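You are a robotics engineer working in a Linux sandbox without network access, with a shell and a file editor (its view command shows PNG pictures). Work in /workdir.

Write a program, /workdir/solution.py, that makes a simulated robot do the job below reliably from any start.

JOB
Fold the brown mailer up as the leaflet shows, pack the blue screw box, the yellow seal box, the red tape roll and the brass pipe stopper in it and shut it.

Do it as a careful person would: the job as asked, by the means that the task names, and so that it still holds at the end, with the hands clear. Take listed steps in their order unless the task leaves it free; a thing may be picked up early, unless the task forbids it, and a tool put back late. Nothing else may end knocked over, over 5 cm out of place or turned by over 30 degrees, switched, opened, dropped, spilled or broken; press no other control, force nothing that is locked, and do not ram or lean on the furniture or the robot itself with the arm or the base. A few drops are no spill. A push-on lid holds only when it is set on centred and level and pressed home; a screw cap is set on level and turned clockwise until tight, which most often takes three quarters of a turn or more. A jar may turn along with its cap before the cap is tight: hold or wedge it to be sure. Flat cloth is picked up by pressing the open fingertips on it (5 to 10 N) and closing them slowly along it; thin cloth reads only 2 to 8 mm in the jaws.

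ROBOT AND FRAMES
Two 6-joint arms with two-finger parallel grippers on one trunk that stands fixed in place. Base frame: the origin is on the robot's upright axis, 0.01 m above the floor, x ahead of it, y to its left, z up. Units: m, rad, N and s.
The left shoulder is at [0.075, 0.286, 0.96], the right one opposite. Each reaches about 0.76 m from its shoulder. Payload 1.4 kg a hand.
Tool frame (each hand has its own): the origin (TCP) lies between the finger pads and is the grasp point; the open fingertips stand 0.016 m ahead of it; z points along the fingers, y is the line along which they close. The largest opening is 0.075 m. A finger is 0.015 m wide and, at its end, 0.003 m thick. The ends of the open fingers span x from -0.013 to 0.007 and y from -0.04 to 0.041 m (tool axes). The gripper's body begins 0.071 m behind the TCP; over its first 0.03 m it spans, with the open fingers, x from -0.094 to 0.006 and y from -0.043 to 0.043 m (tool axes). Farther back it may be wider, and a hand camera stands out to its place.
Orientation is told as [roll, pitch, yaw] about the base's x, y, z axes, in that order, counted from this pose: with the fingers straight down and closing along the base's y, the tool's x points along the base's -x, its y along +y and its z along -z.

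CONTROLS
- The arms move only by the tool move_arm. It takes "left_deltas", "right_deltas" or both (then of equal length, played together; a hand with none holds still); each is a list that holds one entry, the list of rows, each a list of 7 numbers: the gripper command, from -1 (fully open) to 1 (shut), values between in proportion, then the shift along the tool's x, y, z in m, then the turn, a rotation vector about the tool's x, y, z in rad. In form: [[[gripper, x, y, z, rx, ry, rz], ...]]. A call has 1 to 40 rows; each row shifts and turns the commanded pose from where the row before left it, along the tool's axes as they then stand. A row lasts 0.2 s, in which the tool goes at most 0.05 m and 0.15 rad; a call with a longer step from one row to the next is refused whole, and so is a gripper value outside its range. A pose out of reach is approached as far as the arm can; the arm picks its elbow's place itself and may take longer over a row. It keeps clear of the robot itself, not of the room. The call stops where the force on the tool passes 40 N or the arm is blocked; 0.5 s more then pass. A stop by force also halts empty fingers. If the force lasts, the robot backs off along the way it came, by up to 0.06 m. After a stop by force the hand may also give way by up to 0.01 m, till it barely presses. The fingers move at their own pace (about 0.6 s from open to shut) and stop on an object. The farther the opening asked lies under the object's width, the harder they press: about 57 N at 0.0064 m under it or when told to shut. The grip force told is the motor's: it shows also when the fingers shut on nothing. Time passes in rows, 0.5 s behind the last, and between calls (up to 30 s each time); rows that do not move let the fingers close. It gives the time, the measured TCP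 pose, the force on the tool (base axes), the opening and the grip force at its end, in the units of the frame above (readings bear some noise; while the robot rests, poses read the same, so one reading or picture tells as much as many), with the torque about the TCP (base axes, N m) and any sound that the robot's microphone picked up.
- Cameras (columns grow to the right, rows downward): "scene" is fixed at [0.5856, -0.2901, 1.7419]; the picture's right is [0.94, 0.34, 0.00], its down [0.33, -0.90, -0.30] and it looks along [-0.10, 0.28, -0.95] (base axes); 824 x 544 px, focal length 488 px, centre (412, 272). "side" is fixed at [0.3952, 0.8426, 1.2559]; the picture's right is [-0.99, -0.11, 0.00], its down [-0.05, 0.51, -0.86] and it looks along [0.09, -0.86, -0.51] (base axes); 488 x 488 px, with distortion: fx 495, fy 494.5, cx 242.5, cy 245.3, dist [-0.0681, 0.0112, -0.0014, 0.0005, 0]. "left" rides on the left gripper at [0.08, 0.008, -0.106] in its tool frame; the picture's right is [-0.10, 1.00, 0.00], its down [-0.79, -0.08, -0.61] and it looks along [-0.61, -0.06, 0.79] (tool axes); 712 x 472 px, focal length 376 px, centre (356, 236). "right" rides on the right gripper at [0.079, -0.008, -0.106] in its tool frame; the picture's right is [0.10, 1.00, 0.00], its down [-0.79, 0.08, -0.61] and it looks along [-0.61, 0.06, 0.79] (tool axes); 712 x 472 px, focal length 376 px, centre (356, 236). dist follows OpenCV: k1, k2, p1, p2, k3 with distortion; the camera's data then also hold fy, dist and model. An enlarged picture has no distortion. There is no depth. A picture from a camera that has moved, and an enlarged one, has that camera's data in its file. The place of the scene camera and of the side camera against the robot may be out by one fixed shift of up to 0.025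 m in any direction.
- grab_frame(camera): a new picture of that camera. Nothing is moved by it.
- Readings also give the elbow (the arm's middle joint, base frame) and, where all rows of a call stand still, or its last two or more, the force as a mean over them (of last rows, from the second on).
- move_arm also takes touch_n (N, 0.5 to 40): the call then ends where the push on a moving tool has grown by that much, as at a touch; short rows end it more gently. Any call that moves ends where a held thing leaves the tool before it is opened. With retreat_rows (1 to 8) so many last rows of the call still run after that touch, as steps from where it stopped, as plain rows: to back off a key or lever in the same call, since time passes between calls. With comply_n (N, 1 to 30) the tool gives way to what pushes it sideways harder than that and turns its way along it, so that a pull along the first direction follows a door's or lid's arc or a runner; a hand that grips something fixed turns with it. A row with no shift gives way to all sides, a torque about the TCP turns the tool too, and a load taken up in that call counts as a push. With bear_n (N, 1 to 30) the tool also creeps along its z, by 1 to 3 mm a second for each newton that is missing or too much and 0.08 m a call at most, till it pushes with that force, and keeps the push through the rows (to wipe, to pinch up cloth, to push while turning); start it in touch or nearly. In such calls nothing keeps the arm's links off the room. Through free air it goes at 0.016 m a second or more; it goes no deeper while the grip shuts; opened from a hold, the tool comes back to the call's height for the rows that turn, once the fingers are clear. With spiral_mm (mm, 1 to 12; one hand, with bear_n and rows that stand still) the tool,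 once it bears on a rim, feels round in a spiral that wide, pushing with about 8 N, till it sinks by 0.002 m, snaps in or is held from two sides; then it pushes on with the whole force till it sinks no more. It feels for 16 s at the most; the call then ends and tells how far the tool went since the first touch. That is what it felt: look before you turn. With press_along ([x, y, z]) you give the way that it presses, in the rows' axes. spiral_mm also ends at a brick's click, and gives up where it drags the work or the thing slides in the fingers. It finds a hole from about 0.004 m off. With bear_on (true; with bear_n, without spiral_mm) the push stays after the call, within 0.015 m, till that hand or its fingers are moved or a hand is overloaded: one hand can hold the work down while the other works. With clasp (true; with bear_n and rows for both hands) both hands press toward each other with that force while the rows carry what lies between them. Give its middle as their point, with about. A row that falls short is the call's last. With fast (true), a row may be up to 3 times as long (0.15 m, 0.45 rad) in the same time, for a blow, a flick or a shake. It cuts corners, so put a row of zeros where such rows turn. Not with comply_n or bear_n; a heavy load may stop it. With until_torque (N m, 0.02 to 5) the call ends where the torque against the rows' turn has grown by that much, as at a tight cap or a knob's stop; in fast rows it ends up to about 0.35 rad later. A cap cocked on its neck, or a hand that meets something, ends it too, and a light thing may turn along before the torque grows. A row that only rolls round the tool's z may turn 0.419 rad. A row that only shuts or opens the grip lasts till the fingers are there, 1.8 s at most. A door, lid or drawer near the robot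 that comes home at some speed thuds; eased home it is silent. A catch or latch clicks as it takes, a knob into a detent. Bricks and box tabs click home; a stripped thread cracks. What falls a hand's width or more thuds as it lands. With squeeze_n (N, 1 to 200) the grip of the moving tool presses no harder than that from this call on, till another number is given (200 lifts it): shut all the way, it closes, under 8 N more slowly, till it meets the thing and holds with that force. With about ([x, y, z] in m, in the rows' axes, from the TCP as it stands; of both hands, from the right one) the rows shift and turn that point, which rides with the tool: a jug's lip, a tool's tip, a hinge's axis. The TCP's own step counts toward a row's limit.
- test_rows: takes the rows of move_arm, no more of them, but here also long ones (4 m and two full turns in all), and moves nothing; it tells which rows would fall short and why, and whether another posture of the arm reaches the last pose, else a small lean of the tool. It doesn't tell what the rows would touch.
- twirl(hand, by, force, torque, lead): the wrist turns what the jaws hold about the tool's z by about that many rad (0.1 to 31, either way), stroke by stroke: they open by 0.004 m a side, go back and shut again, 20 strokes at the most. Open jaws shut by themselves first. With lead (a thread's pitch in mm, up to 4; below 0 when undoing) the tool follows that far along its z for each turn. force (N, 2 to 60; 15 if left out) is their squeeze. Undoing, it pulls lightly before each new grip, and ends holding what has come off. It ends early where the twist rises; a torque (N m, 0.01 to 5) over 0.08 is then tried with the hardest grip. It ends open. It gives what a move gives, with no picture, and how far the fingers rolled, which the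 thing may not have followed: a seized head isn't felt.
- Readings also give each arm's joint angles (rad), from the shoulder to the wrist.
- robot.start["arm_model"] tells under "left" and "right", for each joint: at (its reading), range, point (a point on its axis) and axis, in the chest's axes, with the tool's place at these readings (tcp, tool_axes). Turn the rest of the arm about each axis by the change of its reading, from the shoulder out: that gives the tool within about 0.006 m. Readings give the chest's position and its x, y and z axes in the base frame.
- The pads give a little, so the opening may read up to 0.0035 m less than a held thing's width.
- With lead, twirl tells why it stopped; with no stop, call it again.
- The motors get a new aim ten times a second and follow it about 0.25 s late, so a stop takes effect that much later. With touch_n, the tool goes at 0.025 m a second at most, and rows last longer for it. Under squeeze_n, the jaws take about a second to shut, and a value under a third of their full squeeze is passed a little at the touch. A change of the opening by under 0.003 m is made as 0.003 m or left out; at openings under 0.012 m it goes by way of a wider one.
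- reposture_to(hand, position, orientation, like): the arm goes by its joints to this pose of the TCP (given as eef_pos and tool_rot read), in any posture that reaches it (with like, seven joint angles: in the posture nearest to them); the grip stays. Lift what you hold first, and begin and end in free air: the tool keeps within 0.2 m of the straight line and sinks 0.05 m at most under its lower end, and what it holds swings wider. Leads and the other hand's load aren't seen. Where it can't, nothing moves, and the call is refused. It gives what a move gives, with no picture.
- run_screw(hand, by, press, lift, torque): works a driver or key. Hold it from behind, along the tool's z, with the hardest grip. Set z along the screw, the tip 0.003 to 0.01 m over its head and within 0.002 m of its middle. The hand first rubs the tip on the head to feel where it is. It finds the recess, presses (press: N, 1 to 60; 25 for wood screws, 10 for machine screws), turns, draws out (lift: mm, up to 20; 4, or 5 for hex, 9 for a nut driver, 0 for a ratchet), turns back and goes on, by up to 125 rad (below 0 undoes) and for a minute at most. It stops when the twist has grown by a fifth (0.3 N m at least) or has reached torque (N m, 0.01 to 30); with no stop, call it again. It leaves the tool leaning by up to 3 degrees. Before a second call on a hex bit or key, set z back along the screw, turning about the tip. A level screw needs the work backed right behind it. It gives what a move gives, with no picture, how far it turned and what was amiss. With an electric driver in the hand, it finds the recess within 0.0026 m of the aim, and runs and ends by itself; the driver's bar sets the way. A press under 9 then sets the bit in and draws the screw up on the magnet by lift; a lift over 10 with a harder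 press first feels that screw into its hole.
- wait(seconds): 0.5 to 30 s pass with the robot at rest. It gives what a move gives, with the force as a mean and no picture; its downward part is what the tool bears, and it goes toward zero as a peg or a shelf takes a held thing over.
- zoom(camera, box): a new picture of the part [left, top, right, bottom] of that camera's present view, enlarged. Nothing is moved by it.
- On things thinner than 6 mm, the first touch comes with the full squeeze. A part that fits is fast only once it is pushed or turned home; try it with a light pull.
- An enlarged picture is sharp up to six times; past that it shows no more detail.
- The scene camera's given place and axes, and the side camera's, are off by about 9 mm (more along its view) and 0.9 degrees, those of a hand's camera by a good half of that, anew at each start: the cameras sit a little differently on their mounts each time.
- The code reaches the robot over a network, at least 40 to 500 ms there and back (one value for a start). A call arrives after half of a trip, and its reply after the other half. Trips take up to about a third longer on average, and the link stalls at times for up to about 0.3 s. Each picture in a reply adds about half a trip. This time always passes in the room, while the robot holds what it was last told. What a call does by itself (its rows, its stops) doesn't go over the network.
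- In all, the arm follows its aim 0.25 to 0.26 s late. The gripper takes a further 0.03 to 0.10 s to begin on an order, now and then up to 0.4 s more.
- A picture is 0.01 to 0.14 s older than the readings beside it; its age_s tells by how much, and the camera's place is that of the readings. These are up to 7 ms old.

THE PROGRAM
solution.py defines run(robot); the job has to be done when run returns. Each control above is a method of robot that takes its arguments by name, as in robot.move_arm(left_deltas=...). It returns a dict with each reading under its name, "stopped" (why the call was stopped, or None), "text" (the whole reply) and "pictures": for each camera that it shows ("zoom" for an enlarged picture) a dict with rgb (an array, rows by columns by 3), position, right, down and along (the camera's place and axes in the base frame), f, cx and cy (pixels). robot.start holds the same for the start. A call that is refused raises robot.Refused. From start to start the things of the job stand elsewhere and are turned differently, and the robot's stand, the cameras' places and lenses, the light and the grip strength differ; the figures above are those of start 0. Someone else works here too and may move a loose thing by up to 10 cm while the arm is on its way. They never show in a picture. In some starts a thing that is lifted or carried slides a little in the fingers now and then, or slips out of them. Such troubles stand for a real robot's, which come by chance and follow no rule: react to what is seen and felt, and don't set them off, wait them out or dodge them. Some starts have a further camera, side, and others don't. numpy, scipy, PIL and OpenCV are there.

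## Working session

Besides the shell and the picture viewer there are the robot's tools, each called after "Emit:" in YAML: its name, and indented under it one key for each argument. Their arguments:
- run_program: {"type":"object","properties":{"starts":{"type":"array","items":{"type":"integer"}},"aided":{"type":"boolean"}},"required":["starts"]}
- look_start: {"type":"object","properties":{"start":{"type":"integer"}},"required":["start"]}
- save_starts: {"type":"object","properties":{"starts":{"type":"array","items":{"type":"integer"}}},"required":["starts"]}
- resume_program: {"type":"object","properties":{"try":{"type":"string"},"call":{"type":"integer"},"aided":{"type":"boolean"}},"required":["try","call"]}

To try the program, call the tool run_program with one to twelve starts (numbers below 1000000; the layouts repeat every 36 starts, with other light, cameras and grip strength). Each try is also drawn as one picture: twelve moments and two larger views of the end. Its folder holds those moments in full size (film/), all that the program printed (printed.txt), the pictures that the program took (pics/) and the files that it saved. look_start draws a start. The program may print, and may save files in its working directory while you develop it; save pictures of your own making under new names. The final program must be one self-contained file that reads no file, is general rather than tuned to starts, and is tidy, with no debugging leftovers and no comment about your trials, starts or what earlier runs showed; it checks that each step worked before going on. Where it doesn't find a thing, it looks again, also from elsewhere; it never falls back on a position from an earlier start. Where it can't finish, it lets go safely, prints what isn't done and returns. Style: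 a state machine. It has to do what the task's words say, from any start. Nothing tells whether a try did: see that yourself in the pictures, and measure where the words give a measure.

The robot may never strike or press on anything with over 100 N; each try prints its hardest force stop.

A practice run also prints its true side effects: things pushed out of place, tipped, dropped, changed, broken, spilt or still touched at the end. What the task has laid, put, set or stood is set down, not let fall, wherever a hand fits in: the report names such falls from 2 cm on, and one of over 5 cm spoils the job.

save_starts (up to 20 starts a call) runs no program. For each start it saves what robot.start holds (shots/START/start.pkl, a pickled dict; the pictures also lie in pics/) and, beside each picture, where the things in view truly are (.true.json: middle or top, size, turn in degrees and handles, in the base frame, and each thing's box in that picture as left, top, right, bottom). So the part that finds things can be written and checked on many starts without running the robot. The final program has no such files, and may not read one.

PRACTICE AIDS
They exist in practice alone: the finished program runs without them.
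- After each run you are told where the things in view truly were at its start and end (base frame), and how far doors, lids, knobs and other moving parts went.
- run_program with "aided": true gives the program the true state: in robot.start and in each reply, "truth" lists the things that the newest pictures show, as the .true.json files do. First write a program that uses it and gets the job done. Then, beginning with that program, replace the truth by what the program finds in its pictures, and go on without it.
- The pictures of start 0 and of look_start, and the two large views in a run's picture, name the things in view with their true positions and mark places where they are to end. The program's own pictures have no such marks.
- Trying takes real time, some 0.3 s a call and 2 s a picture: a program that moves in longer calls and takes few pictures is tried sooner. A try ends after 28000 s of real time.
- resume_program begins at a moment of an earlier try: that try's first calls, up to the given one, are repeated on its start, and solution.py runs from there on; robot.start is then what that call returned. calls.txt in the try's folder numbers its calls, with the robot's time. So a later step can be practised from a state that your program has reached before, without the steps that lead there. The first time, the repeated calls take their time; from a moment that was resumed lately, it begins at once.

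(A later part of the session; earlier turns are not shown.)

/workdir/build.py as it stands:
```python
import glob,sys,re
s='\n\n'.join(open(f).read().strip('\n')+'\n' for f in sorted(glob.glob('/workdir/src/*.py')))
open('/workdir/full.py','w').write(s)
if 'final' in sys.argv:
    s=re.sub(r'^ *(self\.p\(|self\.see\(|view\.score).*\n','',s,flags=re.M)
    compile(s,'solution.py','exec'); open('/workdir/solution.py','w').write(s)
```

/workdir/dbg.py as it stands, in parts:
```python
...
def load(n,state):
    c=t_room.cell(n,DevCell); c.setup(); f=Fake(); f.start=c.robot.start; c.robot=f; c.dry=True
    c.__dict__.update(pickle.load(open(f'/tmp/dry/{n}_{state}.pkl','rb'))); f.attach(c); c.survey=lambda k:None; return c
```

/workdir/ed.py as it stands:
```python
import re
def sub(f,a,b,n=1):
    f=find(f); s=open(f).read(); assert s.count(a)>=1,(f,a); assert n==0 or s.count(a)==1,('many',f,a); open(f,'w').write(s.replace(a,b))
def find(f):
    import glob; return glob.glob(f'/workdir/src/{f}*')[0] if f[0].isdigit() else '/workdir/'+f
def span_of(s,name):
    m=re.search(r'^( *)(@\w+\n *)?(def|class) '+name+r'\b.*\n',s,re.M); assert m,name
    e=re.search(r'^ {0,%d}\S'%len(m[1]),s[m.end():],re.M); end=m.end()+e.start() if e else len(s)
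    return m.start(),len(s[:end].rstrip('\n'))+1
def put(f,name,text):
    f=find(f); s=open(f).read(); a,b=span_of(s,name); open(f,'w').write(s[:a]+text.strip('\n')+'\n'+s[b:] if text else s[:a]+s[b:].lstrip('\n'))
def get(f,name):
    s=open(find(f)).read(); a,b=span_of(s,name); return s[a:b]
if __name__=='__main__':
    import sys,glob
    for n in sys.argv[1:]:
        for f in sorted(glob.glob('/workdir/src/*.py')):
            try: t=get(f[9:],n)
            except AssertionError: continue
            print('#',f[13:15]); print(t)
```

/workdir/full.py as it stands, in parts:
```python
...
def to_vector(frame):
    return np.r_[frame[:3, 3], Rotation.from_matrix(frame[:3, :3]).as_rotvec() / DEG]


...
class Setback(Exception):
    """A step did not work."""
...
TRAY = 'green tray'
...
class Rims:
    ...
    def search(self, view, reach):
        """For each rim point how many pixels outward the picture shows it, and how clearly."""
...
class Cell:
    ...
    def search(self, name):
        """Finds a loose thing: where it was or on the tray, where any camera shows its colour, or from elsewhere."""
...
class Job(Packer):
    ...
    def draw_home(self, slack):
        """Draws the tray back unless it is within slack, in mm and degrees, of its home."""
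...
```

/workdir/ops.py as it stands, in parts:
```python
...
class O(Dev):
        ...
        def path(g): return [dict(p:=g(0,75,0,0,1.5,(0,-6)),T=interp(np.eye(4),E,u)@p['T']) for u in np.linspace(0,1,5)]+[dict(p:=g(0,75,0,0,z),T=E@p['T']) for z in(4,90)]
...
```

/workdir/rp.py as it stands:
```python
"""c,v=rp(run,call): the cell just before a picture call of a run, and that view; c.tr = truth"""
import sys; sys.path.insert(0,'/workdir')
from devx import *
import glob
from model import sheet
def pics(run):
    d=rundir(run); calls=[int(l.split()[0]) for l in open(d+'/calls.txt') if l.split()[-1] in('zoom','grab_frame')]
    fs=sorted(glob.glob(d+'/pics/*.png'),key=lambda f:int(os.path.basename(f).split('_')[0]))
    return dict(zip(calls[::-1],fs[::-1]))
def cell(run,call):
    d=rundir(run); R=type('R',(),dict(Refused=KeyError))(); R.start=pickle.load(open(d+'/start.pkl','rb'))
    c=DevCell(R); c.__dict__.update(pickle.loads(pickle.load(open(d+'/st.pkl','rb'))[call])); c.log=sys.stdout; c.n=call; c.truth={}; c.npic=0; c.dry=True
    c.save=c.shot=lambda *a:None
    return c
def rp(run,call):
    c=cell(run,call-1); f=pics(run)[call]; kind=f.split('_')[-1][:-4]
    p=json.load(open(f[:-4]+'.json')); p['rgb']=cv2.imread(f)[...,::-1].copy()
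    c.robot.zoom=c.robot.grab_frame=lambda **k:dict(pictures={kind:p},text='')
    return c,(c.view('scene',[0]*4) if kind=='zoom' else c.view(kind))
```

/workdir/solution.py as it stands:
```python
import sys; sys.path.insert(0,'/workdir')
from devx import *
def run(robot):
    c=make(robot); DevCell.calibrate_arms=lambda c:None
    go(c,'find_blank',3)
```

Emit:
run_program:
  starts: [1036,1010]

```text
start 1036: the program ran to its end; ended at 244 s after 80 calls; force stops 0; side effects: none; picture: runs/155_start1036/film.png
truly, at the start (base frame, m): brown mailer middle [0.338, 0.215, 0.761], turned -26.0 degrees; blue screw box middle [0.598, -0.052, 0.771], turned -145.0 degrees; brown mailer inside top [0.34, 0.219, 0.762], turned -26.0 degrees; yellow seal box middle [0.68, -0.069, 0.771], turned -145.0 degrees; red tape roll middle [0.619, 0.037, 0.771], turned -149.0 degrees; brass pipe stopper middle [0.551, 0.005, 0.773], turned -149.0 degrees; brown mailer front wall middle [0.3, 0.135, 0.761], turned to 0.0 degrees (shut 90.0, open 0.0); brown mailer back wall middle [0.377, 0.295, 0.761], turned to -0.0 degrees (shut 90.0, open 0.0); brown mailer right outer wall middle [0.452, 0.161, 0.761], turned to -0.0 degrees (shut 90.0, open 0.0); brown mailer left outer wall middle [0.225, 0.27, 0.761], turned to -0.0 degrees (shut 90.0, open 0.0); brown mailer right front ear middle [0.404, 0.086, 0.761], turned to -0.0 degrees (shut 90.0, open 0.0); brown mailer left front ear middle [0.197, 0.186, 0.761], turned to -0.0 degrees (shut 90.0, open 0.0); brown mailer right back ear middle [0.48, 0.244, 0.761], turned to 0.0 degrees (shut 90.0, open 0.0); brown mailer left back ear middle [0.273, 0.344, 0.761], turned to 0.0 degrees (shut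 90.0, open 0.0); brown mailer right wall top middle [0.484, 0.145, 0.761], turned to 0.0 degrees (shut 90.0, open 0.0); brown mailer left wall top middle [0.192, 0.285, 0.761], turned to 0.0 degrees (shut 90.0, open 0.0)
truly, at the end (base frame, m): brown mailer middle [0.354, 0.112, 0.761], turned -56.0 degrees; blue screw box middle [0.598, -0.052, 0.771], turned -145.0 degrees; brown mailer inside top [0.358, 0.114, 0.763], turned -56.0 degrees; yellow seal box middle [0.68, -0.069, 0.771], turned -145.0 degrees; red tape roll middle [0.619, 0.037, 0.771], turned -149.0 degrees; brass pipe stopper middle [0.551, 0.005, 0.773], turned -149.0 degrees; brown mailer left inner wall middle [0.244, 0.275, 0.761], turned to 0.0 degrees (shut 90.0, open 0.0); brown mailer left wall top middle [0.264, 0.246, 0.761], turned to 0.0 degrees (shut 90.0, open 0.0); brown mailer left outer wall middle [0.284, 0.216, 0.761], turned to 0.0 degrees (shut 90.0, open 0.0); brown mailer left back ear middle [0.363, 0.256, 0.761], turned to 0.4 degrees (shut 90.0, open 0.0); brown mailer left front ear middle [0.217, 0.158, 0.761], turned to 0.0 degrees (shut 90.0, open 0.0); brown mailer left lid wing middle [0.442, 0.298, 0.761], turned to 0.3 degrees (shut 90.0, open 0.0); brown mailer back wall middle [0.428, 0.161, 0.761], turned to -0.0 degrees (shut 90.0, open 0.0); brown mailer front wall middle [0.281, 0.062, 0.761], turned to 0.0 degrees (shut 90.0, open 0.0); brown mailer lid middle [0.501, 0.21, 0.761], turned to 0.0 degrees (shut 90.0, open 0.0)
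truly, parts that move: brown mailer front wall turns from 90 (shut) to 0 (open) degrees: 0 at the start, 0 to 0 on the way, 0 at the end; brown mailer back wall turns from 90 (shut) to 0 (open) degrees: -0 at the start, -0 to -0 on the way, -0 at the end; brown mailer right outer wall turns from 90 (shut) to 0 (open) degrees: -0 at the start, -0 to -0 on the way, -0 at the end; brown mailer left outer wall turns from 90 (shut) to 0 (open) degrees: -0 at the start, -0 to -0 on the way, 0 at the end; brown mailer right front ear turns from 90 (shut) to 0 (open) degrees: -0 at the start, -0 to -0 on the way, 0 at the end; brown mailer left front ear turns from 90 (shut) to 0 (open) degrees: -0 at the start, -0 to -0 on the way, 0 at the end; brown mailer right back ear turns from 90 (shut) to 0 (open) degrees: 0 at the start, 0 to 0 on the way, 0 at the end; brown mailer left back ear turns from 90 (shut) to 0 (open) degrees: 0 at the start, 0 to 0.4 on the way, 0.4 at the end
The mailer is folded, packed and shut.

start 1010: the program ran to its end; ended at 185 s after 53 calls; force stops 0; side effects: none; picture: runs/155_start1010/film.png
truly, at the start (base frame, m): brown mailer middle [0.42, 0.111, 0.744], turned -30.0 degrees; blue screw box middle [0.725, -0.186, 0.755], turned 20.0 degrees; brown mailer inside top [0.422, 0.115, 0.746], turned -30.0 degrees; yellow seal box middle [0.65, -0.148, 0.755], turned 20.0 degrees; red tape roll middle [0.681, -0.266, 0.755], turned 16.0 degrees; brass pipe stopper middle [0.755, -0.254, 0.757], turned 16.0 degrees; brown mailer left front ear middle [0.277, 0.092, 0.744], turned to -0.0 degrees (shut 90.0, open 0.0); brown mailer front wall middle [0.376, 0.034, 0.744], turned to 0.0 degrees (shut 90.0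, open 0.0); brown mailer left outer wall middle [0.311, 0.174, 0.744], turned to -0.0 degrees (shut 90.0, open 0.0); brown mailer left wall top middle [0.28, 0.191, 0.744], turned to 0.0 degrees (shut 90.0, open 0.0); brown mailer left inner wall middle [0.249, 0.209, 0.744], turned to 0.0 degrees (shut 90.0, open 0.0); brown mailer left back ear middle [0.364, 0.244, 0.744], turned to 0.0 degrees (shut 90.0, open 0.0); brown mailer right front ear middle [0.477, -0.022, 0.744], turned to -0.0 degrees (shut 90.0, open 0.0); brown mailer back wall middle [0.465, 0.189, 0.744], turned to -0.0 degrees (shut 90.0, open 0.0); brown mailer right outer wall middle [0.53, 0.049, 0.744], turned to -0.0 degrees (shut 90.0, open 0.0); brown mailer right wall top middle [0.561, 0.031, 0.744], turned to 0.0 degrees (shut 90.0, open 0.0)
truly, at the end (base frame, m): brown mailer middle [0.388, 0.108, 0.744], turned -48.0 degrees; blue screw box middle [0.725, -0.186, 0.755], turned 20.0 degrees; brown mailer inside top [0.391, 0.11, 0.746], turned -48.0 degrees; yellow seal box middle [0.65, -0.148, 0.755], turned 20.0 degrees; red tape roll middle [0.681, -0.266, 0.755], turned 16.0 degrees; brass pipe stopper middle [0.755, -0.254, 0.757], turned 16.0 degrees; brown mailer left inner wall middle [0.255, 0.253, 0.744], turned to 0.0 degrees (shut 90.0, open 0.0); brown mailer left wall top middle [0.279, 0.227, 0.744], turned to 0.0 degrees (shut 90.0, open 0.0); brown mailer left outer wall middle [0.303, 0.201, 0.744], turned to 0.0 degrees (shut 90.0, open 0.0)
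truly, parts that move: brown mailer left front ear turns from 90 (shut) to 0 (open) degrees: -0 at the start, -0 to 0.1 on the way, 0.1 at the end; brown mailer front wall turns from 90 (shut) to 0 (open) degrees: 0 at the start, 0 to 0 on the way, -0 at the end; brown mailer left outer wall turns from 90 (shut) to 0 (open) degrees: -0 at the start, -0 to -0 on the way, 0 at the end; brown mailer left wall top turns from 90 (shut) to 0 (open) degrees: 0 at the start, 0 to 0 on the way, 0 at the end; brown mailer left inner wall turns from 90 (shut) to 0 (open) degrees: 0 at the start, 0 to 0 on the way, 0 at the end; brown mailer left back ear turns from 90 (shut) to 0 (open) degrees: 0 at the start, 0 to 0.2 on the way, 0.2 at the end; brown mailer right front ear turns from 90 (shut) to 0 (open) degrees: -0 at the start, -0 to -0 on the way, 0 at the end; brown mailer back wall turns from 90 (shut) to 0 (open) degrees: -0 at the start, -0 to -0 on the way, -0 at the end
The mailer is folded, packed and shut.
```

```bash
cd /workdir && grep -a "^slide\|^V\| at \|!!" runs/155_start10*/log.txt | sed 's/array//g; s/runs.155_start//; s/.log.txt//' | cut -c1-90; ./rs 152/1021 522 return_tray 3 "" "c.home=replace(c.things[TRAY],frame=c.home@turn(2,-20*DEG))"
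```

```text
1010:V0 c4 0.87/268 d -19 2 15 0 | 
1010:V1 c22 0.81/319 d -25 1 20 -0 | 
1010:V2 c26 0.92/248 d 0 0 -0 -0 | 
1010:slide 1.00 0.25 (([-60., 175.]), -15) (([ 55., -90.]), -15)
1010:V3 c40 0.93/226 d 17 2 0 6 | 
1010: at 397 98 -44 berth 21
1010:slide 1.00 0.29 (([-60., 175.]), -15) (([ 55., -90.]), -15)
1010:V4 c53 0.86/217 d 4 0 0 2 | 
1010: at 388 107 -48 berth 41
1036:V0 c4 0.93/479 d -4 -15 31 0 | 
1036:V1 c20 0.93/480 d -0 -8 19 1 | 
1036:V2 c24 0.93/484 d -0 -0 0 -0 | 
1036:slide 0.56 0.22 (([-60., 175.]), -15) (([130.,   0.]), -32)
1036:V3 c38 0.93/467 d 8 -4 0 5 | 
1036: at 320 197 -38 berth 8
1036:slide 1.00 0.28 (([-60., 175.]), -15) (([195.,   0.]), -24)
1036:V4 c52 0.95/465 d 8 -2 0 4 | 
1036: at 295 181 -52 berth 24
1036:slide 0.85 0.31 (([-60., 175.]), -15) (([195.,   0.]), -15)
1036:V5 c66 0.94/541 d -10 1 0 0 | 
1036: at 341 130 -55 berth 13
1036:slide 1.00 0.31 (([-60., 175.]), -15) (([195.,   0.]), -15)
1036:V6 c80 0.96/550 d -2 0 0 0 | 
1036: at 354 112 -56 berth 12
```

Emit:
resume_program:
  try: "152_start1021"
  call: 522

```text
start 1021: the program ran to its end; ended at 1739 s after 92 calls; force stops 0; side effects: none; picture: runs/156_start1021/film.png
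truly, at the start (base frame, m): brown mailer middle [0.274, 0.173, 0.76], turned -40.0 degrees; blue screw box middle [0.659, -0.024, 0.771], turned 66.0 degrees; brown mailer inside top [0.276, 0.176, 0.762], turned -40.0 degrees; yellow seal box middle [0.579, -0.052, 0.771], turned 66.0 degrees; red tape roll middle [0.685, -0.112, 0.771], turned 62.0 degrees; brass pipe stopper middle [0.728, -0.05, 0.773], turned 62.0 degrees; brown mailer right front ear middle [0.306, 0.032, 0.76], turned to -0.0 degrees (shut 90.0, open 0.0); brown mailer back wall middle [0.331, 0.242, 0.76], turned to -0.0 degrees (shut 90.0, open 0.0); brown mailer front wall middle [0.217, 0.105, 0.76], turned to 0.0 degrees (shut 90.0, open 0.0); brown mailer right outer wall middle [0.371, 0.092, 0.76], turned to -0.0 degrees (shut 90.0, open 0.0); brown mailer right inner wall middle [0.425, 0.047, 0.76], turned to 0.0 degrees (shut 90.0, open 0.0); brown mailer right wall top middle [0.398, 0.069, 0.76], turned to 0.0 degrees (shut 90.0, open 0.0); brown mailer right back ear middle [0.418, 0.167, 0.76], turned to 0.0 degrees (shut 90.0, open 0.0); brown mailer left outer wall middle [0.177, 0.254, 0.76], turned to -0.0 degrees (shut 90.0, open 0.0); brown mailer left back ear middle [0.241, 0.314, 0.76], turned to 0.0 degrees (shut 90.0, open 0.0); brown mailer lid middle [0.387, 0.309, 0.76], turned to -0.0 degrees (shut 90.0, open 0.0)
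truly, at the end (base frame, m): brown mailer middle [0.364, 0.043, 0.76], turned -97.0 degrees; blue screw box middle [0.393, 0.084, 0.77], turned 173.0 degrees; brown mailer inside top [0.368, 0.042, 0.762], turned -97.0 degrees; yellow seal box middle [0.386, 0.0, 0.77], turned 173.0 degrees; red tape roll middle [0.346, 0.05, 0.77], turned 92.0 degrees; brass pipe stopper middle [0.337, 0.002, 0.772], turned 52.0 degrees; brown mailer left wall top middle [0.375, 0.132, 0.825], turned to 90.6 degrees (shut 90.0, open 0.0); brown mailer left outer wall middle [0.375, 0.136, 0.793], turned to 89.6 degrees (shut 90.0, open 0.0); brown mailer left inner wall middle [0.374, 0.129, 0.793], turned to 88.7 degrees (shut 90.0, open 0.0); brown mailer left lid wing middle [0.374, 0.119, 0.8], turned to 103.2 degrees (shut 90.0, open 0.0); brown mailer left back ear middle [0.405, 0.129, 0.791], turned to 89.5 degrees (shut 90.0, open 0.0); mailer leaflet middle [0.567, 0.45, 0.891], turned -49.0 degrees; brown mailer front wall middle [0.308, 0.049, 0.793], turned to 89.3 degrees (shut 90.0, open 0.0); brown mailer tuck flap middle [0.311, 0.049, 0.792], turned to 88.3 degrees (shut 90.0, open 0.0); brown mailer right wall top middle [0.353, -0.047, 0.825], turned to 89.6 degrees (shut 90.0, open 0.0); brown mailer right front ear middle [0.322, -0.043, 0.792], turned to 89.5 degrees (shut 90.0, open 0.0)
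truly, parts that move: brown mailer right front ear turns from 90 (shut) to 0 (open) degrees: -0 at the start, -21.5 to 159.3 on the way, 89.5 at the end; brown mailer back wall turns from 90 (shut) to 0 (open) degrees: -0 at the start, -0 to 91.1 on the way, 91.1 at the end; brown mailer front wall turns from 90 (shut) to 0 (open) degrees: 0 at the start, 0 to 145.8 on the way, 89.3 at the end; brown mailer right outer wall turns from 90 (shut) to 0 (open) degrees: -0 at the start, -0.1 to 90.5 on the way, 89.6 at the end; brown mailer right inner wall turns from 90 (shut) to 0 (open) degrees: 0 at the start, 0 to 137.3 on the way, 89.8 at the end; brown mailer right wall top turns from 90 (shut) to 0 (open) degrees: 0 at the start, -3.4 to 91.6 on the way, 89.6 at the end; brown mailer right back ear turns from 90 (shut) to 0 (open) degrees: 0 at the start, 0 to 168.7 on the way, 89.5 at the end; brown mailer left outer wall turns from 90 (shut) to 0 (open) degrees: -0 at the start, -0 to 90.5 on the way, 89.6 at the end
The mailer is folded, packed and shut.
```

```bash
cd /workdir; grep -a "^==\|^search\|^tray\|!!\|^bring\| at " runs/156_start1021/log.txt | cut -c1-100; awk '{print $1,$2}' /tmp/plan_v20b.txt | tr '\n' ' '; grep FAIL /tmp/plan_v20b.txt; python3 - <<'F'
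import sys; sys.path.insert(0,'/workdir')
from rp import *
st=pickle.load(open('runs/156_start1021/st.pkl','rb')); s=pickle.loads(st[max(st)])
print(to_vector(s['home'].frame),to_vector(s['things'][TRAY].frame))
F
```

```text
== 522 return_tray
search 523 green tray 464 9 93 |
tray 464 9 -> 648 -54 right -30 0.34
search 532 green tray 652 -53 96 |
== 532 fold_right_wing
bring 345 254 -46 -> 370 50 -80 0.19
 at 370 49 -80 berth 80
== 551 fold_tuck
== 566 shut_box
bring 372 49 -81 -> 365 50 -98 0.28
 at 364 50 -98 berth 80
== 613 tidy_up
search 614 green tray 652 -53 96 |
0: ok 1: ok 2: ok 3: ok 4: ok 5: ok 6: ok 7: ok 8: ok 9: ok 10: ok 11: ok 12: ok 13: ok 14: ok 15: ok 16: ok 17: ok 18: ok 19: ok 20: ok 21: ok 22: ok 23: ok 24: ok 25: ok 26: ok 27: ok 28: ok 29: ok 30: ok 31: ok 32: ok 33: ok 34: ok 35: ok [ 648.4  -54.1  760.6   -0.    -0.  -138. ] [ 651.6  -52.6  760.6   -0.    -0.  -137.5]
```

```bash
cd /workdir && python3 build.py final && cp solution.py final_v20.py && rm -rf src_v20 && cp -r src src_v20 && awk 'length>128' solution.py; python3 -m pyflakes solution.py 2>/dev/null; grep -n "self\.p(\|self\.see(\|self\.shot(\|open(\|failed()" solution.py; python3 -c "import solution"; diff final_v19.py solution.py | grep '^>' | cut -c1-135
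```

```text
>     least: float = .62      # score at which it counts as found
>          TRAY: Kind((90, 150), (159, 219, 22), 12, hollow=True, least=.5)}
>     def distance(self, points, solid=False):
>         aside = abs(self.beside(points) + 2) - 2 if self.hollow and not solid else self.beside(points)
>     for stances, need in (([np.eye(4)], kind.least), ([turn(0, np.pi), turn(0, np.pi / 2), turn(1, np.pi / 2)], .8)):
>     def clutter(self, points, solid=False):
>         """How far the points are from the loose things and from the leaflet; solid counts the tray's inside too."""
>         far = [thing.distance(points, solid) for name, thing in self.things.items() if name != self.handled]
> DRAG = -15              # the pitch at which a fingertip has the best hold on the card
> STRIDE = 70             # a dragged blank strays the more, the farther it goes in one go
> # by how much a way bulges out along x and y, and which part of the turn is made before that
> DETOURS = [(0, 0, .5), (-30, 0, .5), (0, 30, .5), (0, -30, .5), *product([-45], (35, 0), (.5, 1, 0))]
> def first_leg(start, goal, gap, slacks=(8,)):
>     """Where a thing is first drawn to on a way to its goal that leaves it its gap but for a slack, or None."""
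>     need = min(0, gap(start))
>     for slack, (x, y, turned) in product(slacks, DETOURS):
>         middle = level(*(start + goal)[:3, 3] / 2 + (x, y, 0), heading(between(start, goal, turned)))
>         if all(gap(between(middle, end, part)) >= need - slack for part, end in product((0, .25, .5, .75), (start, goal))):
>         """Finds the leaflet; the table is known to be there between it, the tray and the blank."""
>     def berth(self, start, goal):
>         """The least distance of the mailer from other things on the straight way between two places."""
>         return min(self.clutter(apply(between(start, goal, part), self.rims()), True).min() for part in np.linspace(0, 1, 9))
> 
>             return min(self.clutter(points, True).min() - margin, box_distance(points - 20 * Z, *TRUNK[0]).min() - 15,
>         for _ in range(8):
>             start, leg = self.place, first_leg(self.place, goal, gap, (8, 14, 20, np.inf))
>             (self.tow if self.angles.get('front wall', 0) > 70 else self.slide)(leg)
>             if self.berth(start, self.place) < 0:
>                 self.search(TRAY)
>         stride = (STRIDE + 2.5 * max(0, self.berth(self.place, goal))) / norm(apply(goal - self.place, EDGE_POINT)).max()
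>         for share in (min(1, stride), .6, .6, .6):
>                                               dragging, [side], (-32, -24, DRAG, 0, 15), [1])[:1] if jaws.ease > TIGHT]
>             _, *hands = max((pair for pair in pairs if pair[0] > .1), default=[0],
>                             key=lambda pair: pair[0] - sum(abs(jaws.pitch - DRAG) for jaws in pair[1:]) / 250)
>             if hands:
>     home = None     # the tray as it stood
>     def find_tray(self, slack=np.inf):
>         """Finds the tray. Its home is where it is first seen well, or where someone has moved it by more than slack."""
>         last = self.things.get(TRAY)
>         if self.search(TRAY):
>             tray = self.things[TRAY]
>             if not self.home or not self.tries and (self.home.score < min(SURE, tray.score)
>                                                     or norm((tray.frame - last.frame)[:2, 3]) > slack):
>                 self.home = tray
> 
>         self.find_tray()
>         self.find_tray()
>         self.find_tray(40)
>         for name in GOODS:
>     def draw_home(self, slack):
>         """Draws the tray back unless it is within slack, in mm and degrees, of its home."""
>         if self.home:
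>             self.search(TRAY)
>             frame, home = self.things[TRAY].frame, self.home.frame
>             turned = (heading(home) - heading(frame) + 90) % 180 - 90
>             if np.hypot(norm((home - frame)[:2, 3]), turned) > slack:
>                 self.draw_tray(level(*home[:3, 3], heading(frame) + turned))
> 
>         self.draw_home(15)
>         return self.tidy_up
> 
>     def tidy_up(self):
>         self.draw_home(28)
>         self.park(*SIDES)
```

```bash
cd /workdir && python3 - <<'F'
from ed import sub
sub('90',"""        if self.home:
            self.search(TRAY)
""","""        if self.home:
""")
sub('90',"""        self.draw_home(15)
""","""        self.search(TRAY)
        self.draw_home(15)
""")
sub('90',"""        self.draw_home(28)
""","""        if self.home and not self.search(TRAY):
            raise Setback('the tray is not to be seen')
        self.draw_home(28)
""")
F
python3 build.py && SEED=0 OMP_NUM_THREADS=1 python3 plan36.py "[17]" && python3 build.py final && cp solution.py final_v20.py && rm -rf src_v20 && cp -r src src_v20 && python3 -c "import solution" && wc -l solution.py
```

```text
17: ok 27s cb:385,110,-50 tfe:425,100,-84 bt:375,90,-96 T574,-160,ri T724,-176,ri frw:370,50,-80 sb:365,50,-98
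2476 solution.py
```

Emit:
run_program:
  starts: [1040,1041,1042,1043,1044,1045,1046,1047,1048,1049]

```text
start 1040: the program ran to its end; ended at 1848 s after 603 calls; force stops 0; side effects: none; picture: runs/157_start1040/film.png
truly, at the start (base frame, m): brown mailer middle [0.244, 0.22, 0.745], turned -23.0 degrees; blue screw box middle [0.62, -0.013, 0.755], turned -82.0 degrees; brown mailer inside top [0.246, 0.224, 0.746], turned -23.0 degrees; yellow seal box middle [0.672, 0.053, 0.755], turned -82.0 degrees; red tape roll middle [0.55, 0.046, 0.755], turned -86.0 degrees; brass pipe stopper middle [0.548, -0.028, 0.757], turned -86.0 degrees; brown mailer right outer wall middle [0.361, 0.171, 0.745], turned to -0.0 degrees (shut 90.0, open 0.0); brown mailer right back ear middle [0.384, 0.256, 0.745], turned to 0.0 degrees (shut 90.0, open 0.0); brown mailer right wall top middle [0.394, 0.158, 0.745], turned to 0.0 degrees (shut 90.0, open 0.0); brown mailer back wall middle [0.279, 0.302, 0.745], turned to -0.0 degrees (shut 90.0, open 0.0); brown mailer right front ear middle [0.316, 0.095, 0.745], turned to -0.0 degrees (shut 90.0, open 0.0); brown mailer right inner wall middle [0.426, 0.144, 0.745], turned to 0.0 degrees (shut 90.0, open 0.0); brown mailer front wall middle [0.21, 0.138, 0.745], turned to 0.0 degrees (shut 90.0, open 0.0); brown mailer right lid wing middle [0.411, 0.342, 0.745], turned to 0.0 degrees (shut 90.0, open 0.0); brown mailer lid middle [0.313, 0.383, 0.745], turned to -0.0 degrees (shut 90.0, open 0.0); brown mailer left back ear middle [0.172, 0.346, 0.745], turned to 0.0 degrees (shut 90.0, open 0.0)
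truly, at the end (base frame, m): brown mailer middle [0.38, 0.064, 0.745], turned -96.0 degrees; blue screw box middle [0.402, 0.102, 0.754], turned -8.0 degrees; brown mailer inside top [0.384, 0.063, 0.746], turned -96.0 degrees; yellow seal box middle [0.397, 0.018, 0.754], turned -7.0 degrees; red tape roll middle [0.359, 0.066, 0.754], turned -135.0 degrees; brass pipe stopper middle [0.344, 0.02, 0.756], turned -68.0 degrees; brown mailer left wall top middle [0.39, 0.153, 0.81], turned to 90.0 degrees (shut 90.0, open 0.0); brown mailer left outer wall middle [0.39, 0.157, 0.777], turned to 89.6 degrees (shut 90.0, open 0.0); brown mailer left inner wall middle [0.389, 0.149, 0.778], turned to 89.4 degrees (shut 90.0, open 0.0); brown mailer left lid wing middle [0.39, 0.14, 0.784], turned to 103.2 degrees (shut 90.0, open 0.0); brown mailer front wall middle [0.323, 0.07, 0.777], turned to 89.3 degrees (shut 90.0, open 0.0); brown mailer tuck flap middle [0.326, 0.07, 0.776], turned to 88.2 degrees (shut 90.0, open 0.0)
truly, parts that move: brown mailer right outer wall turns from 90 (shut) to 0 (open) degrees: -0 at the start, -1 to 90.4 on the way, 89.6 at the end; brown mailer right back ear turns from 90 (shut) to 0 (open) degrees: 0 at the start, 0 to 172 on the way, 89.5 at the end; brown mailer right wall top turns from 90 (shut) to 0 (open) degrees: 0 at the start, -2.4 to 91.9 on the way, 89.9 at the end; brown mailer back wall turns from 90 (shut) to 0 (open) degrees: -0 at the start, -0.6 to 91.2 on the way, 91 at the end; brown mailer right front ear turns from 90 (shut) to 0 (open) degrees: -0 at the start, -27.8 to 160 on the way, 89.5 at the end; brown mailer right inner wall turns from 90 (shut) to 0 (open) degrees: 0 at the start, 0 to 135.3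 on the way, 89.5 at the end; brown mailer front wall turns from 90 (shut) to 0 (open) degrees: 0 at the start, 0 to 148.2 on the way, 89.3 at the end; brown mailer right lid wing turns from 90 (shut) to 0 (open) degrees: 0 at the start, 0 to 172 on the way, 102.1 at the end
The mailer is folded, packed and shut.

start 1041: the program ran to its end; ended at 1690 s after 502 calls; force stops 0; side effects: none; picture: runs/157_start1041/film.png
truly, at the start (base frame, m): brown mailer middle [0.355, 0.037, 0.758], turned -67.0 degrees; blue screw box middle [0.567, -0.235, 0.769], turned 122.0 degrees; brown mailer inside top [0.359, 0.039, 0.76], turned -67.0 degrees; yellow seal box middle [0.546, -0.317, 0.769], turned 122.0 degrees; red tape roll middle [0.655, -0.261, 0.769], turned 118.0 degrees; brass pipe stopper middle [0.627, -0.192, 0.771], turned 118.0 degrees; brown mailer left front ear middle [0.23, 0.109, 0.758], turned to -0.0 degrees (shut 90.0, open 0.0); brown mailer front wall middle [0.274, 0.002, 0.758], turned to 0.0 degrees (shut 90.0, open 0.0); brown mailer left outer wall middle [0.306, 0.153, 0.758], turned to -0.0 degrees (shut 90.0, open 0.0); brown mailer left wall top middle [0.292, 0.186, 0.758], turned to 0.0 degrees (shut 90.0, open 0.0); brown mailer left inner wall middle [0.279, 0.219, 0.758], turned to 0.0 degrees (shut 90.0, open 0.0); brown mailer left back ear middle [0.391, 0.177, 0.758], turned to 0.0 degrees (shut 90.0, open 0.0); brown mailer back wall middle [0.438, 0.072, 0.758], turned to -0.0 degrees (shut 90.0, open 0.0); brown mailer right front ear middle [0.32, -0.103, 0.758], turned to -0.0 degrees (shut 90.0, open 0.0); brown mailer right outer wall middle [0.405, -0.079, 0.758], turned to -0.0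 degrees (shut 90.0, open 0.0); brown mailer right wall top middle [0.419, -0.112, 0.758], turned to 0.0 degrees (shut 90.0, open 0.0)
truly, at the end (base frame, m): brown mailer middle [0.366, 0.044, 0.758], turned -97.0 degrees; blue screw box middle [0.394, 0.087, 0.768], turned 173.0 degrees; brown mailer inside top [0.37, 0.043, 0.76], turned -97.0 degrees; yellow seal box middle [0.385, 0.0, 0.768], turned 178.0 degrees; red tape roll middle [0.351, 0.047, 0.768], turned 119.0 degrees; brass pipe stopper middle [0.339, 0.0, 0.77], turned 111.0 degrees; brown mailer left front ear middle [0.346, 0.137, 0.79], turned to 89.5 degrees (shut 90.0, open 0.0); brown mailer left wall top middle [0.377, 0.133, 0.823], turned to 89.9 degrees (shut 90.0, open 0.0); brown mailer left outer wall middle [0.378, 0.136, 0.791], turned to 89.6 degrees (shut 90.0, open 0.0); brown mailer left inner wall middle [0.377, 0.129, 0.791], turned to 89.5 degrees (shut 90.0, open 0.0); brown mailer left lid wing middle [0.377, 0.119, 0.798], turned to 103.2 degrees (shut 90.0, open 0.0); brown mailer left back ear middle [0.408, 0.129, 0.789], turned to 89.5 degrees (shut 90.0, open 0.0); brown mailer front wall middle [0.31, 0.051, 0.791], turned to 89.4 degrees (shut 90.0, open 0.0); brown mailer tuck flap middle [0.313, 0.05, 0.79], turned to 88.2 degrees (shut 90.0, open 0.0); brown mailer right wall top middle [0.355, -0.046, 0.823], turned to 89.0 degrees (shut 90.0, open 0.0); brown mailer right front ear middle [0.324, -0.042, 0.79], turned to 89.5 degrees (shut 90.0, open 0.0)
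truly, parts that move: brown mailer left front ear turns from 90 (shut) to 0 (open) degrees: -0 at the start, -24.7 to 158.8 on the way, 89.5 at the end; brown mailer front wall turns from 90 (shut) to 0 (open) degrees: 0 at the start, 0 to 147 on the way, 89.4 at the end; brown mailer left outer wall turns from 90 (shut) to 0 (open) degrees: -0 at the start, -0.1 to 90.4 on the way, 89.6 at the end; brown mailer left wall top turns from 90 (shut) to 0 (open) degrees: 0 at the start, -3.7 to 91.4 on the way, 89.9 at the end; brown mailer left inner wall turns from 90 (shut) to 0 (open) degrees: 0 at the start, -0.1 to 138.2 on the way, 89.5 at the end; brown mailer left back ear turns from 90 (shut) to 0 (open) degrees: 0 at the start, 0 to 159.4 on the way, 89.5 at the end; brown mailer back wall turns from 90 (shut) to 0 (open) degrees: -0 at the start, -0.2 to 91 on the way, 91 at the end; brown mailer right front ear turns from 90 (shut) to 0 (open) degrees: -0 at the start, -24.7 to 159.6 on the way, 89.5 at the end
The mailer is folded, packed and shut.

start 1042: the program ran to its end; ended at 1495 s after 478 calls; force stops 0; side effects: none; picture: runs/157_start1042/film.png
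truly, at the start (base frame, m): brown mailer middle [0.306, 0.069, 0.757], turned -27.0 degrees; blue screw box middle [0.601, -0.21, 0.768], turned -106.0 degrees; brown mailer inside top [0.308, 0.072, 0.759], turned -27.0 degrees; yellow seal box middle [0.676, -0.172, 0.768], turned -106.0 degrees; red tape roll middle [0.562, -0.128, 0.768], turned -110.0 degrees; brass pipe stopper middle [0.529, -0.194, 0.77], turned -110.0 degrees; brown mailer front wall middle [0.265, -0.01, 0.757], turned to 0.0 degrees (shut 90.0, open 0.0); brown mailer left outer wall middle [0.194, 0.127, 0.757], turned to -0.0 degrees (shut 90.0, open 0.0); brown mailer left front ear middle [0.164, 0.044, 0.757], turned to -0.0 degrees (shut 90.0, open 0.0); brown mailer back wall middle [0.347, 0.148, 0.757], turned to -0.0 degrees (shut 90.0, open 0.0); brown mailer left wall top middle [0.162, 0.143, 0.757], turned to 0.0 degrees (shut 90.0, open 0.0); brown mailer left back ear middle [0.244, 0.199, 0.757], turned to 0.0 degrees (shut 90.0, open 0.0); brown mailer right outer wall middle [0.418, 0.011, 0.757], turned to -0.0 degrees (shut 90.0, open 0.0); brown mailer right front ear middle [0.368, -0.062, 0.757], turned to -0.0 degrees (shut 90.0, open 0.0); brown mailer left inner wall middle [0.131, 0.159, 0.757], turned to 0.0 degrees (shut 90.0, open 0.0); brown mailer right back ear middle [0.449, 0.093, 0.757], turned to 0.0 degrees (shut 90.0, open 0.0)
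truly, at the end (base frame, m): brown mailer middle [0.365, 0.042, 0.757], turned -98.0 degrees; blue screw box middle [0.396, 0.082, 0.767], turned 171.0 degrees; brown mailer inside top [0.369, 0.041, 0.759], turned -98.0 degrees; yellow seal box middle [0.38, 0.0, 0.767], turned 172.0 degrees; red tape roll middle [0.347, 0.05, 0.767], turned 149.0 degrees; brass pipe stopper middle [0.334, 0.003, 0.769], turned -70.0 degrees; brown mailer left front ear middle [0.346, 0.136, 0.789], turned to 89.5 degrees (shut 90.0, open 0.0); brown mailer left wall top middle [0.378, 0.131, 0.822], turned to 90.6 degrees (shut 90.0, open 0.0); brown mailer left outer wall middle [0.378, 0.135, 0.79], turned to 89.6 degrees (shut 90.0, open 0.0); brown mailer left inner wall middle [0.377, 0.127, 0.79], turned to 88.8 degrees (shut 90.0, open 0.0); brown mailer left lid wing middle [0.377, 0.118, 0.796], turned to 103.2 degrees (shut 90.0, open 0.0); brown mailer left back ear middle [0.408, 0.127, 0.788], turned to 89.5 degrees (shut 90.0, open 0.0); brown mailer front wall middle [0.308, 0.05, 0.789], turned to 89.3 degrees (shut 90.0, open 0.0); brown mailer right wall top middle [0.352, -0.047, 0.822], turned to 89.6 degrees (shut 90.0, open 0.0); brown mailer tuck flap middle [0.311, 0.05, 0.788], turned to 88.3 degrees (shut 90.0, open 0.0); brown mailer right front ear middle [0.32, -0.042, 0.789], turned to 89.5 degrees (shut 90.0, open 0.0)
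truly, parts that move: brown mailer front wall turns from 90 (shut) to 0 (open) degrees: 0 at the start, 0 to 147.4 on the way, 89.3 at the end; brown mailer left outer wall turns from 90 (shut) to 0 (open) degrees: -0 at the start, -0.1 to 90.4 on the way, 89.6 at the end; brown mailer left front ear turns from 90 (shut) to 0 (open) degrees: -0 at the start, -26.1 to 158.1 on the way, 89.5 at the end; brown mailer back wall turns from 90 (shut) to 0 (open) degrees: -0 at the start, -0.2 to 91.1 on the way, 91.1 at the end; brown mailer left wall top turns from 90 (shut) to 0 (open) degrees: 0 at the start, -3.1 to 92 on the way, 90.6 at the end; brown mailer left back ear turns from 90 (shut) to 0 (open) degrees: 0 at the start, 0 to 162 on the way, 89.5 at the end; brown mailer right outer wall turns from 90 (shut) to 0 (open) degrees: -0 at the start, -0.1 to 90.5 on the way, 89.6 at the end; brown mailer right front ear turns from 90 (shut) to 0 (open) degrees: -0 at the start, -26.1 to 160.5 on the way, 89.5 at the end
The mailer is folded, packed and shut.

start 1043: the program ran to its end; ended at 2113 s after 655 calls; force stops 1, the hardest at 47 N; side effects: none; picture: runs/157_start1043/film.png
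truly, at the start (base frame, m): brown mailer middle [0.268, 0.253, 0.742], turned -62.0 degrees; blue screw box middle [0.664, 0.053, 0.752], turned 69.0 degrees; brown mailer inside top [0.271, 0.255, 0.743], turned -62.0 degrees; yellow seal box middle [0.586, 0.021, 0.752], turned 69.0 degrees; red tape roll middle [0.696, -0.033, 0.752], turned 65.0 degrees; brass pipe stopper middle [0.734, 0.031, 0.754], turned 65.0 degrees; brown mailer right outer wall middle [0.327, 0.142, 0.742], turned to -0.0 degrees (shut 90.0, open 0.0); brown mailer right front ear middle [0.245, 0.11, 0.742], turned to -0.0 degrees (shut 90.0, open 0.0); brown mailer right wall top middle [0.344, 0.11, 0.742], turned to 0.0 degrees (shut 90.0, open 0.0); brown mailer front wall middle [0.189, 0.211, 0.742], turned to 0.0 degrees (shut 90.0, open 0.0); brown mailer right back ear middle [0.399, 0.193, 0.742], turned to 0.0 degrees (shut 90.0, open 0.0); brown mailer right inner wall middle [0.361, 0.079, 0.742], turned to 0.0 degrees (shut 90.0, open 0.0); brown mailer back wall middle [0.346, 0.295, 0.742], turned to -0.0 degrees (shut 90.0, open 0.0); brown mailer right lid wing middle [0.473, 0.243, 0.742], turned to 0.0 degrees (shut 90.0, open 0.0); brown mailer left outer wall middle [0.208, 0.364, 0.742], turned to -0.0 degrees (shut 90.0, open 0.0); brown mailer left front ear middle [0.136, 0.313, 0.742], turned to -0.0 degrees (shut 90.0, open 0.0)
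truly, at the end (base frame, m): brown mailer middle [0.367, 0.06, 0.742], turned -96.0 degrees; brown mailer inside top [0.371, 0.06, 0.743], turned -96.0 degrees; yellow seal box middle [0.387, 0.021, 0.751], turned -1.0 degrees; red tape roll middle [0.349, 0.07, 0.751], turned 97.0 degrees; brass pipe stopper middle [0.334, 0.022, 0.753], turned 54.0 degrees; brown mailer left wall top middle [0.377, 0.15, 0.807], turned to 90.6 degrees (shut 90.0, open 0.0); brown mailer left outer wall middle [0.377, 0.153, 0.775], turned to 89.6 degrees (shut 90.0, open 0.0); brown mailer left lid wing middle [0.377, 0.136, 0.781], turned to 103.2 degrees (shut 90.0, open 0.0); brown mailer front wall middle [0.311, 0.066, 0.774], turned to 89.4 degrees (shut 90.0, open 0.0); brown mailer tuck flap middle [0.314, 0.066, 0.773], turned to 88.1 degrees (shut 90.0, open 0.0); brown mailer lid middle [0.368, 0.06, 0.805], turned to 91.5 degrees (shut 90.0, open 0.0)
truly, parts that move: brown mailer right outer wall turns from 90 (shut) to 0 (open) degrees: -0 at the start, -0.1 to 90.4 on the way, 89.6 at the end; brown mailer right front ear turns from 90 (shut) to 0 (open) degrees: -0 at the start, -23.7 to 160.1 on the way, 89.5 at the end; brown mailer right wall top turns from 90 (shut) to 0 (open) degrees: 0 at the start, -3.1 to 91.9 on the way, 89.3 at the end; brown mailer front wall turns from 90 (shut) to 0 (open) degrees: 0 at the start, 0 to 146.6 on the way, 89.4 at the end; brown mailer right back ear turns from 90 (shut) to 0 (open) degrees: 0 at the start, 0 to 172 on the way, 89.6 at the end; brown mailer right inner wall turns from 90 (shut) to 0 (open) degrees: 0 at the start, 0 to 136.8 on the way, 90.1 at the end; brown mailer back wall turns from 90 (shut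) to 0 (open) degrees: -0 at the start, -0.1 to 90.9 on the way, 90.9 at the end; brown mailer right lid wing turns from 90 (shut) to 0 (open) degrees: 0 at the start, 0 to 172 on the way, 102.1 at the end
Setback in pack_goods: stopped in row 13 (left hand): the force on the tool passed its limit at 47 N (the readings are from after the stop); the commanded pose is now the measured one
The mailer is folded, packed and shut.

start 1044: the program ran to its end; ended at 1649 s after 527 calls; force stops 0; side effects: none; picture: runs/157_start1044/film.png
truly, at the start (base frame, m): brown mailer middle [0.387, 0.088, 0.747], turned -18.0 degrees; blue screw box middle [0.653, -0.206, 0.758], turned -65.0 degrees; brown mailer inside top [0.388, 0.092, 0.749], turned -18.0 degrees; yellow seal box middle [0.685, -0.127, 0.758], turned -65.0 degrees; red tape roll middle [0.57, -0.169, 0.758], turned -69.0 degrees; brass pipe stopper middle [0.589, -0.241, 0.76], turned -69.0 degrees; brown mailer left outer wall middle [0.267, 0.126, 0.747], turned to -0.0 degrees (shut 90.0, open 0.0); brown mailer left front ear middle [0.251, 0.039, 0.747], turned to -0.0 degrees (shut 90.0, open 0.0); brown mailer left wall top middle [0.232, 0.137, 0.747], turned to 0.0 degrees (shut 90.0, open 0.0); brown mailer front wall middle [0.36, 0.004, 0.747], turned to 0.0 degrees (shut 90.0, open 0.0); brown mailer left back ear middle [0.304, 0.206, 0.747], turned to 0.0 degrees (shut 90.0, open 0.0); brown mailer back wall middle [0.414, 0.173, 0.747], turned to -0.0 degrees (shut 90.0, open 0.0); brown mailer left inner wall middle [0.199, 0.148, 0.747], turned to 0.0 degrees (shut 90.0, open 0.0); brown mailer right outer wall middle [0.507, 0.05, 0.747], turned to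 -0.0 degrees (shut 90.0, open 0.0); brown mailer left lid wing middle [0.339, 0.288, 0.747], turned to 0.0 degrees (shut 90.0, open 0.0); brown mailer right front ear middle [0.47, -0.03, 0.747], turned to -0.0 degrees (shut 90.0, open 0.0)
truly, at the end (base frame, m): brown mailer middle [0.367, 0.052, 0.747], turned -97.0 degrees; blue screw box middle [0.393, 0.094, 0.757], turned -7.0 degrees; brown mailer inside top [0.371, 0.051, 0.749], turned -97.0 degrees; yellow seal box middle [0.399, 0.017, 0.757], turned -96.0 degrees; red tape roll middle [0.344, 0.018, 0.757], turned -39.0 degrees; brass pipe stopper middle [0.343, 0.1, 0.759], turned -6.0 degrees; brown mailer left front ear middle [0.345, 0.145, 0.779], turned to 89.5 degrees (shut 90.0, open 0.0); brown mailer left wall top middle [0.377, 0.141, 0.812], turned to 90.0 degrees (shut 90.0, open 0.0); brown mailer left outer wall middle [0.377, 0.145, 0.78], turned to 89.6 degrees (shut 90.0, open 0.0); brown mailer left inner wall middle [0.377, 0.137, 0.78], turned to 89.3 degrees (shut 90.0, open 0.0); brown mailer left lid wing middle [0.377, 0.127, 0.787], turned to 103.2 degrees (shut 90.0, open 0.0); brown mailer left back ear middle [0.408, 0.138, 0.778], turned to 89.5 degrees (shut 90.0, open 0.0); brown mailer front wall middle [0.31, 0.058, 0.78], turned to 89.2 degrees (shut 90.0, open 0.0); brown mailer tuck flap middle [0.313, 0.058, 0.779], turned to 88.4 degrees (shut 90.0, open 0.0); brown mailer right wall top middle [0.356, -0.038, 0.812], turned to 89.8 degrees (shut 90.0, open 0.0); brown mailer right front ear middle [0.324, -0.034, 0.779], turned to 89.5 degrees (shut 90.0, open 0.0)
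truly, parts that move: brown mailer left outer wall turns from 90 (shut) to 0 (open) degrees: -0 at the start, -0.1 to 90.4 on the way, 89.6 at the end; brown mailer left front ear turns from 90 (shut) to 0 (open) degrees: -0 at the start, -23.6 to 159.4 on the way, 89.5 at the end; brown mailer left wall top turns from 90 (shut) to 0 (open) degrees: 0 at the start, -3 to 91.6 on the way, 90 at the end; brown mailer front wall turns from 90 (shut) to 0 (open) degrees: 0 at the start, 0 to 146.6 on the way, 89.2 at the end; brown mailer left back ear turns from 90 (shut) to 0 (open) degrees: 0 at the start, 0 to 160.1 on the way, 89.5 at the end; brown mailer back wall turns from 90 (shut) to 0 (open) degrees: -0 at the start, -0.2 to 91.2 on the way, 91.2 at the end; brown mailer left inner wall turns from 90 (shut) to 0 (open) degrees: 0 at the start, 0 to 137.7 on the way, 89.3 at the end; brown mailer right outer wall turns from 90 (shut) to 0 (open) degrees: -0 at the start, -0.1 to 90.5 on the way, 89.6 at the end
The mailer is folded, packed and shut.

start 1045: the program ran to its end; ended at 1594 s after 524 calls; force stops 0; side effects: none; picture: runs/157_start1045/film.png
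truly, at the start (base frame, m): brown mailer middle [0.246, 0.128, 0.744], turned -75.0 degrees; blue screw box middle [0.552, -0.145, 0.754], turned 165.0 degrees; brown mailer inside top [0.249, 0.129, 0.745], turned -75.0 degrees; yellow seal box middle [0.592, -0.22, 0.754], turned 165.0 degrees; red tape roll middle [0.634, -0.105, 0.754], turned 161.0 degrees; brass pipe stopper middle [0.567, -0.073, 0.756], turned 161.0 degrees; brown mailer back wall middle [0.332, 0.152, 0.744], turned to -0.0 degrees (shut 90.0, open 0.0); brown mailer right back ear middle [0.361, 0.041, 0.744], turned to 0.0 degrees (shut 90.0, open 0.0); brown mailer right outer wall middle [0.279, 0.007, 0.744], turned to -0.0 degrees (shut 90.0, open 0.0); brown mailer right lid wing middle [0.444, 0.073, 0.744], turned to 0.0 degrees (shut 90.0, open 0.0); brown mailer lid middle [0.416, 0.175, 0.744], turned to -0.0 degrees (shut 90.0, open 0.0); brown mailer right wall top middle [0.289, -0.028, 0.744], turned to 0.0 degrees (shut 90.0, open 0.0); brown mailer right inner wall middle [0.298, -0.062, 0.744], turned to 0.0 degrees (shut 90.0, open 0.0); brown mailer right front ear middle [0.192, -0.006, 0.744], turned to -0.0 degrees (shut 90.0, open 0.0); brown mailer front wall middle [0.16, 0.104, 0.744], turned to 0.0 degrees (shut 90.0, open 0.0); brown mailer left back ear middle [0.299, 0.262, 0.744], turned to 0.0 degrees (shut 90.0, open 0.0)
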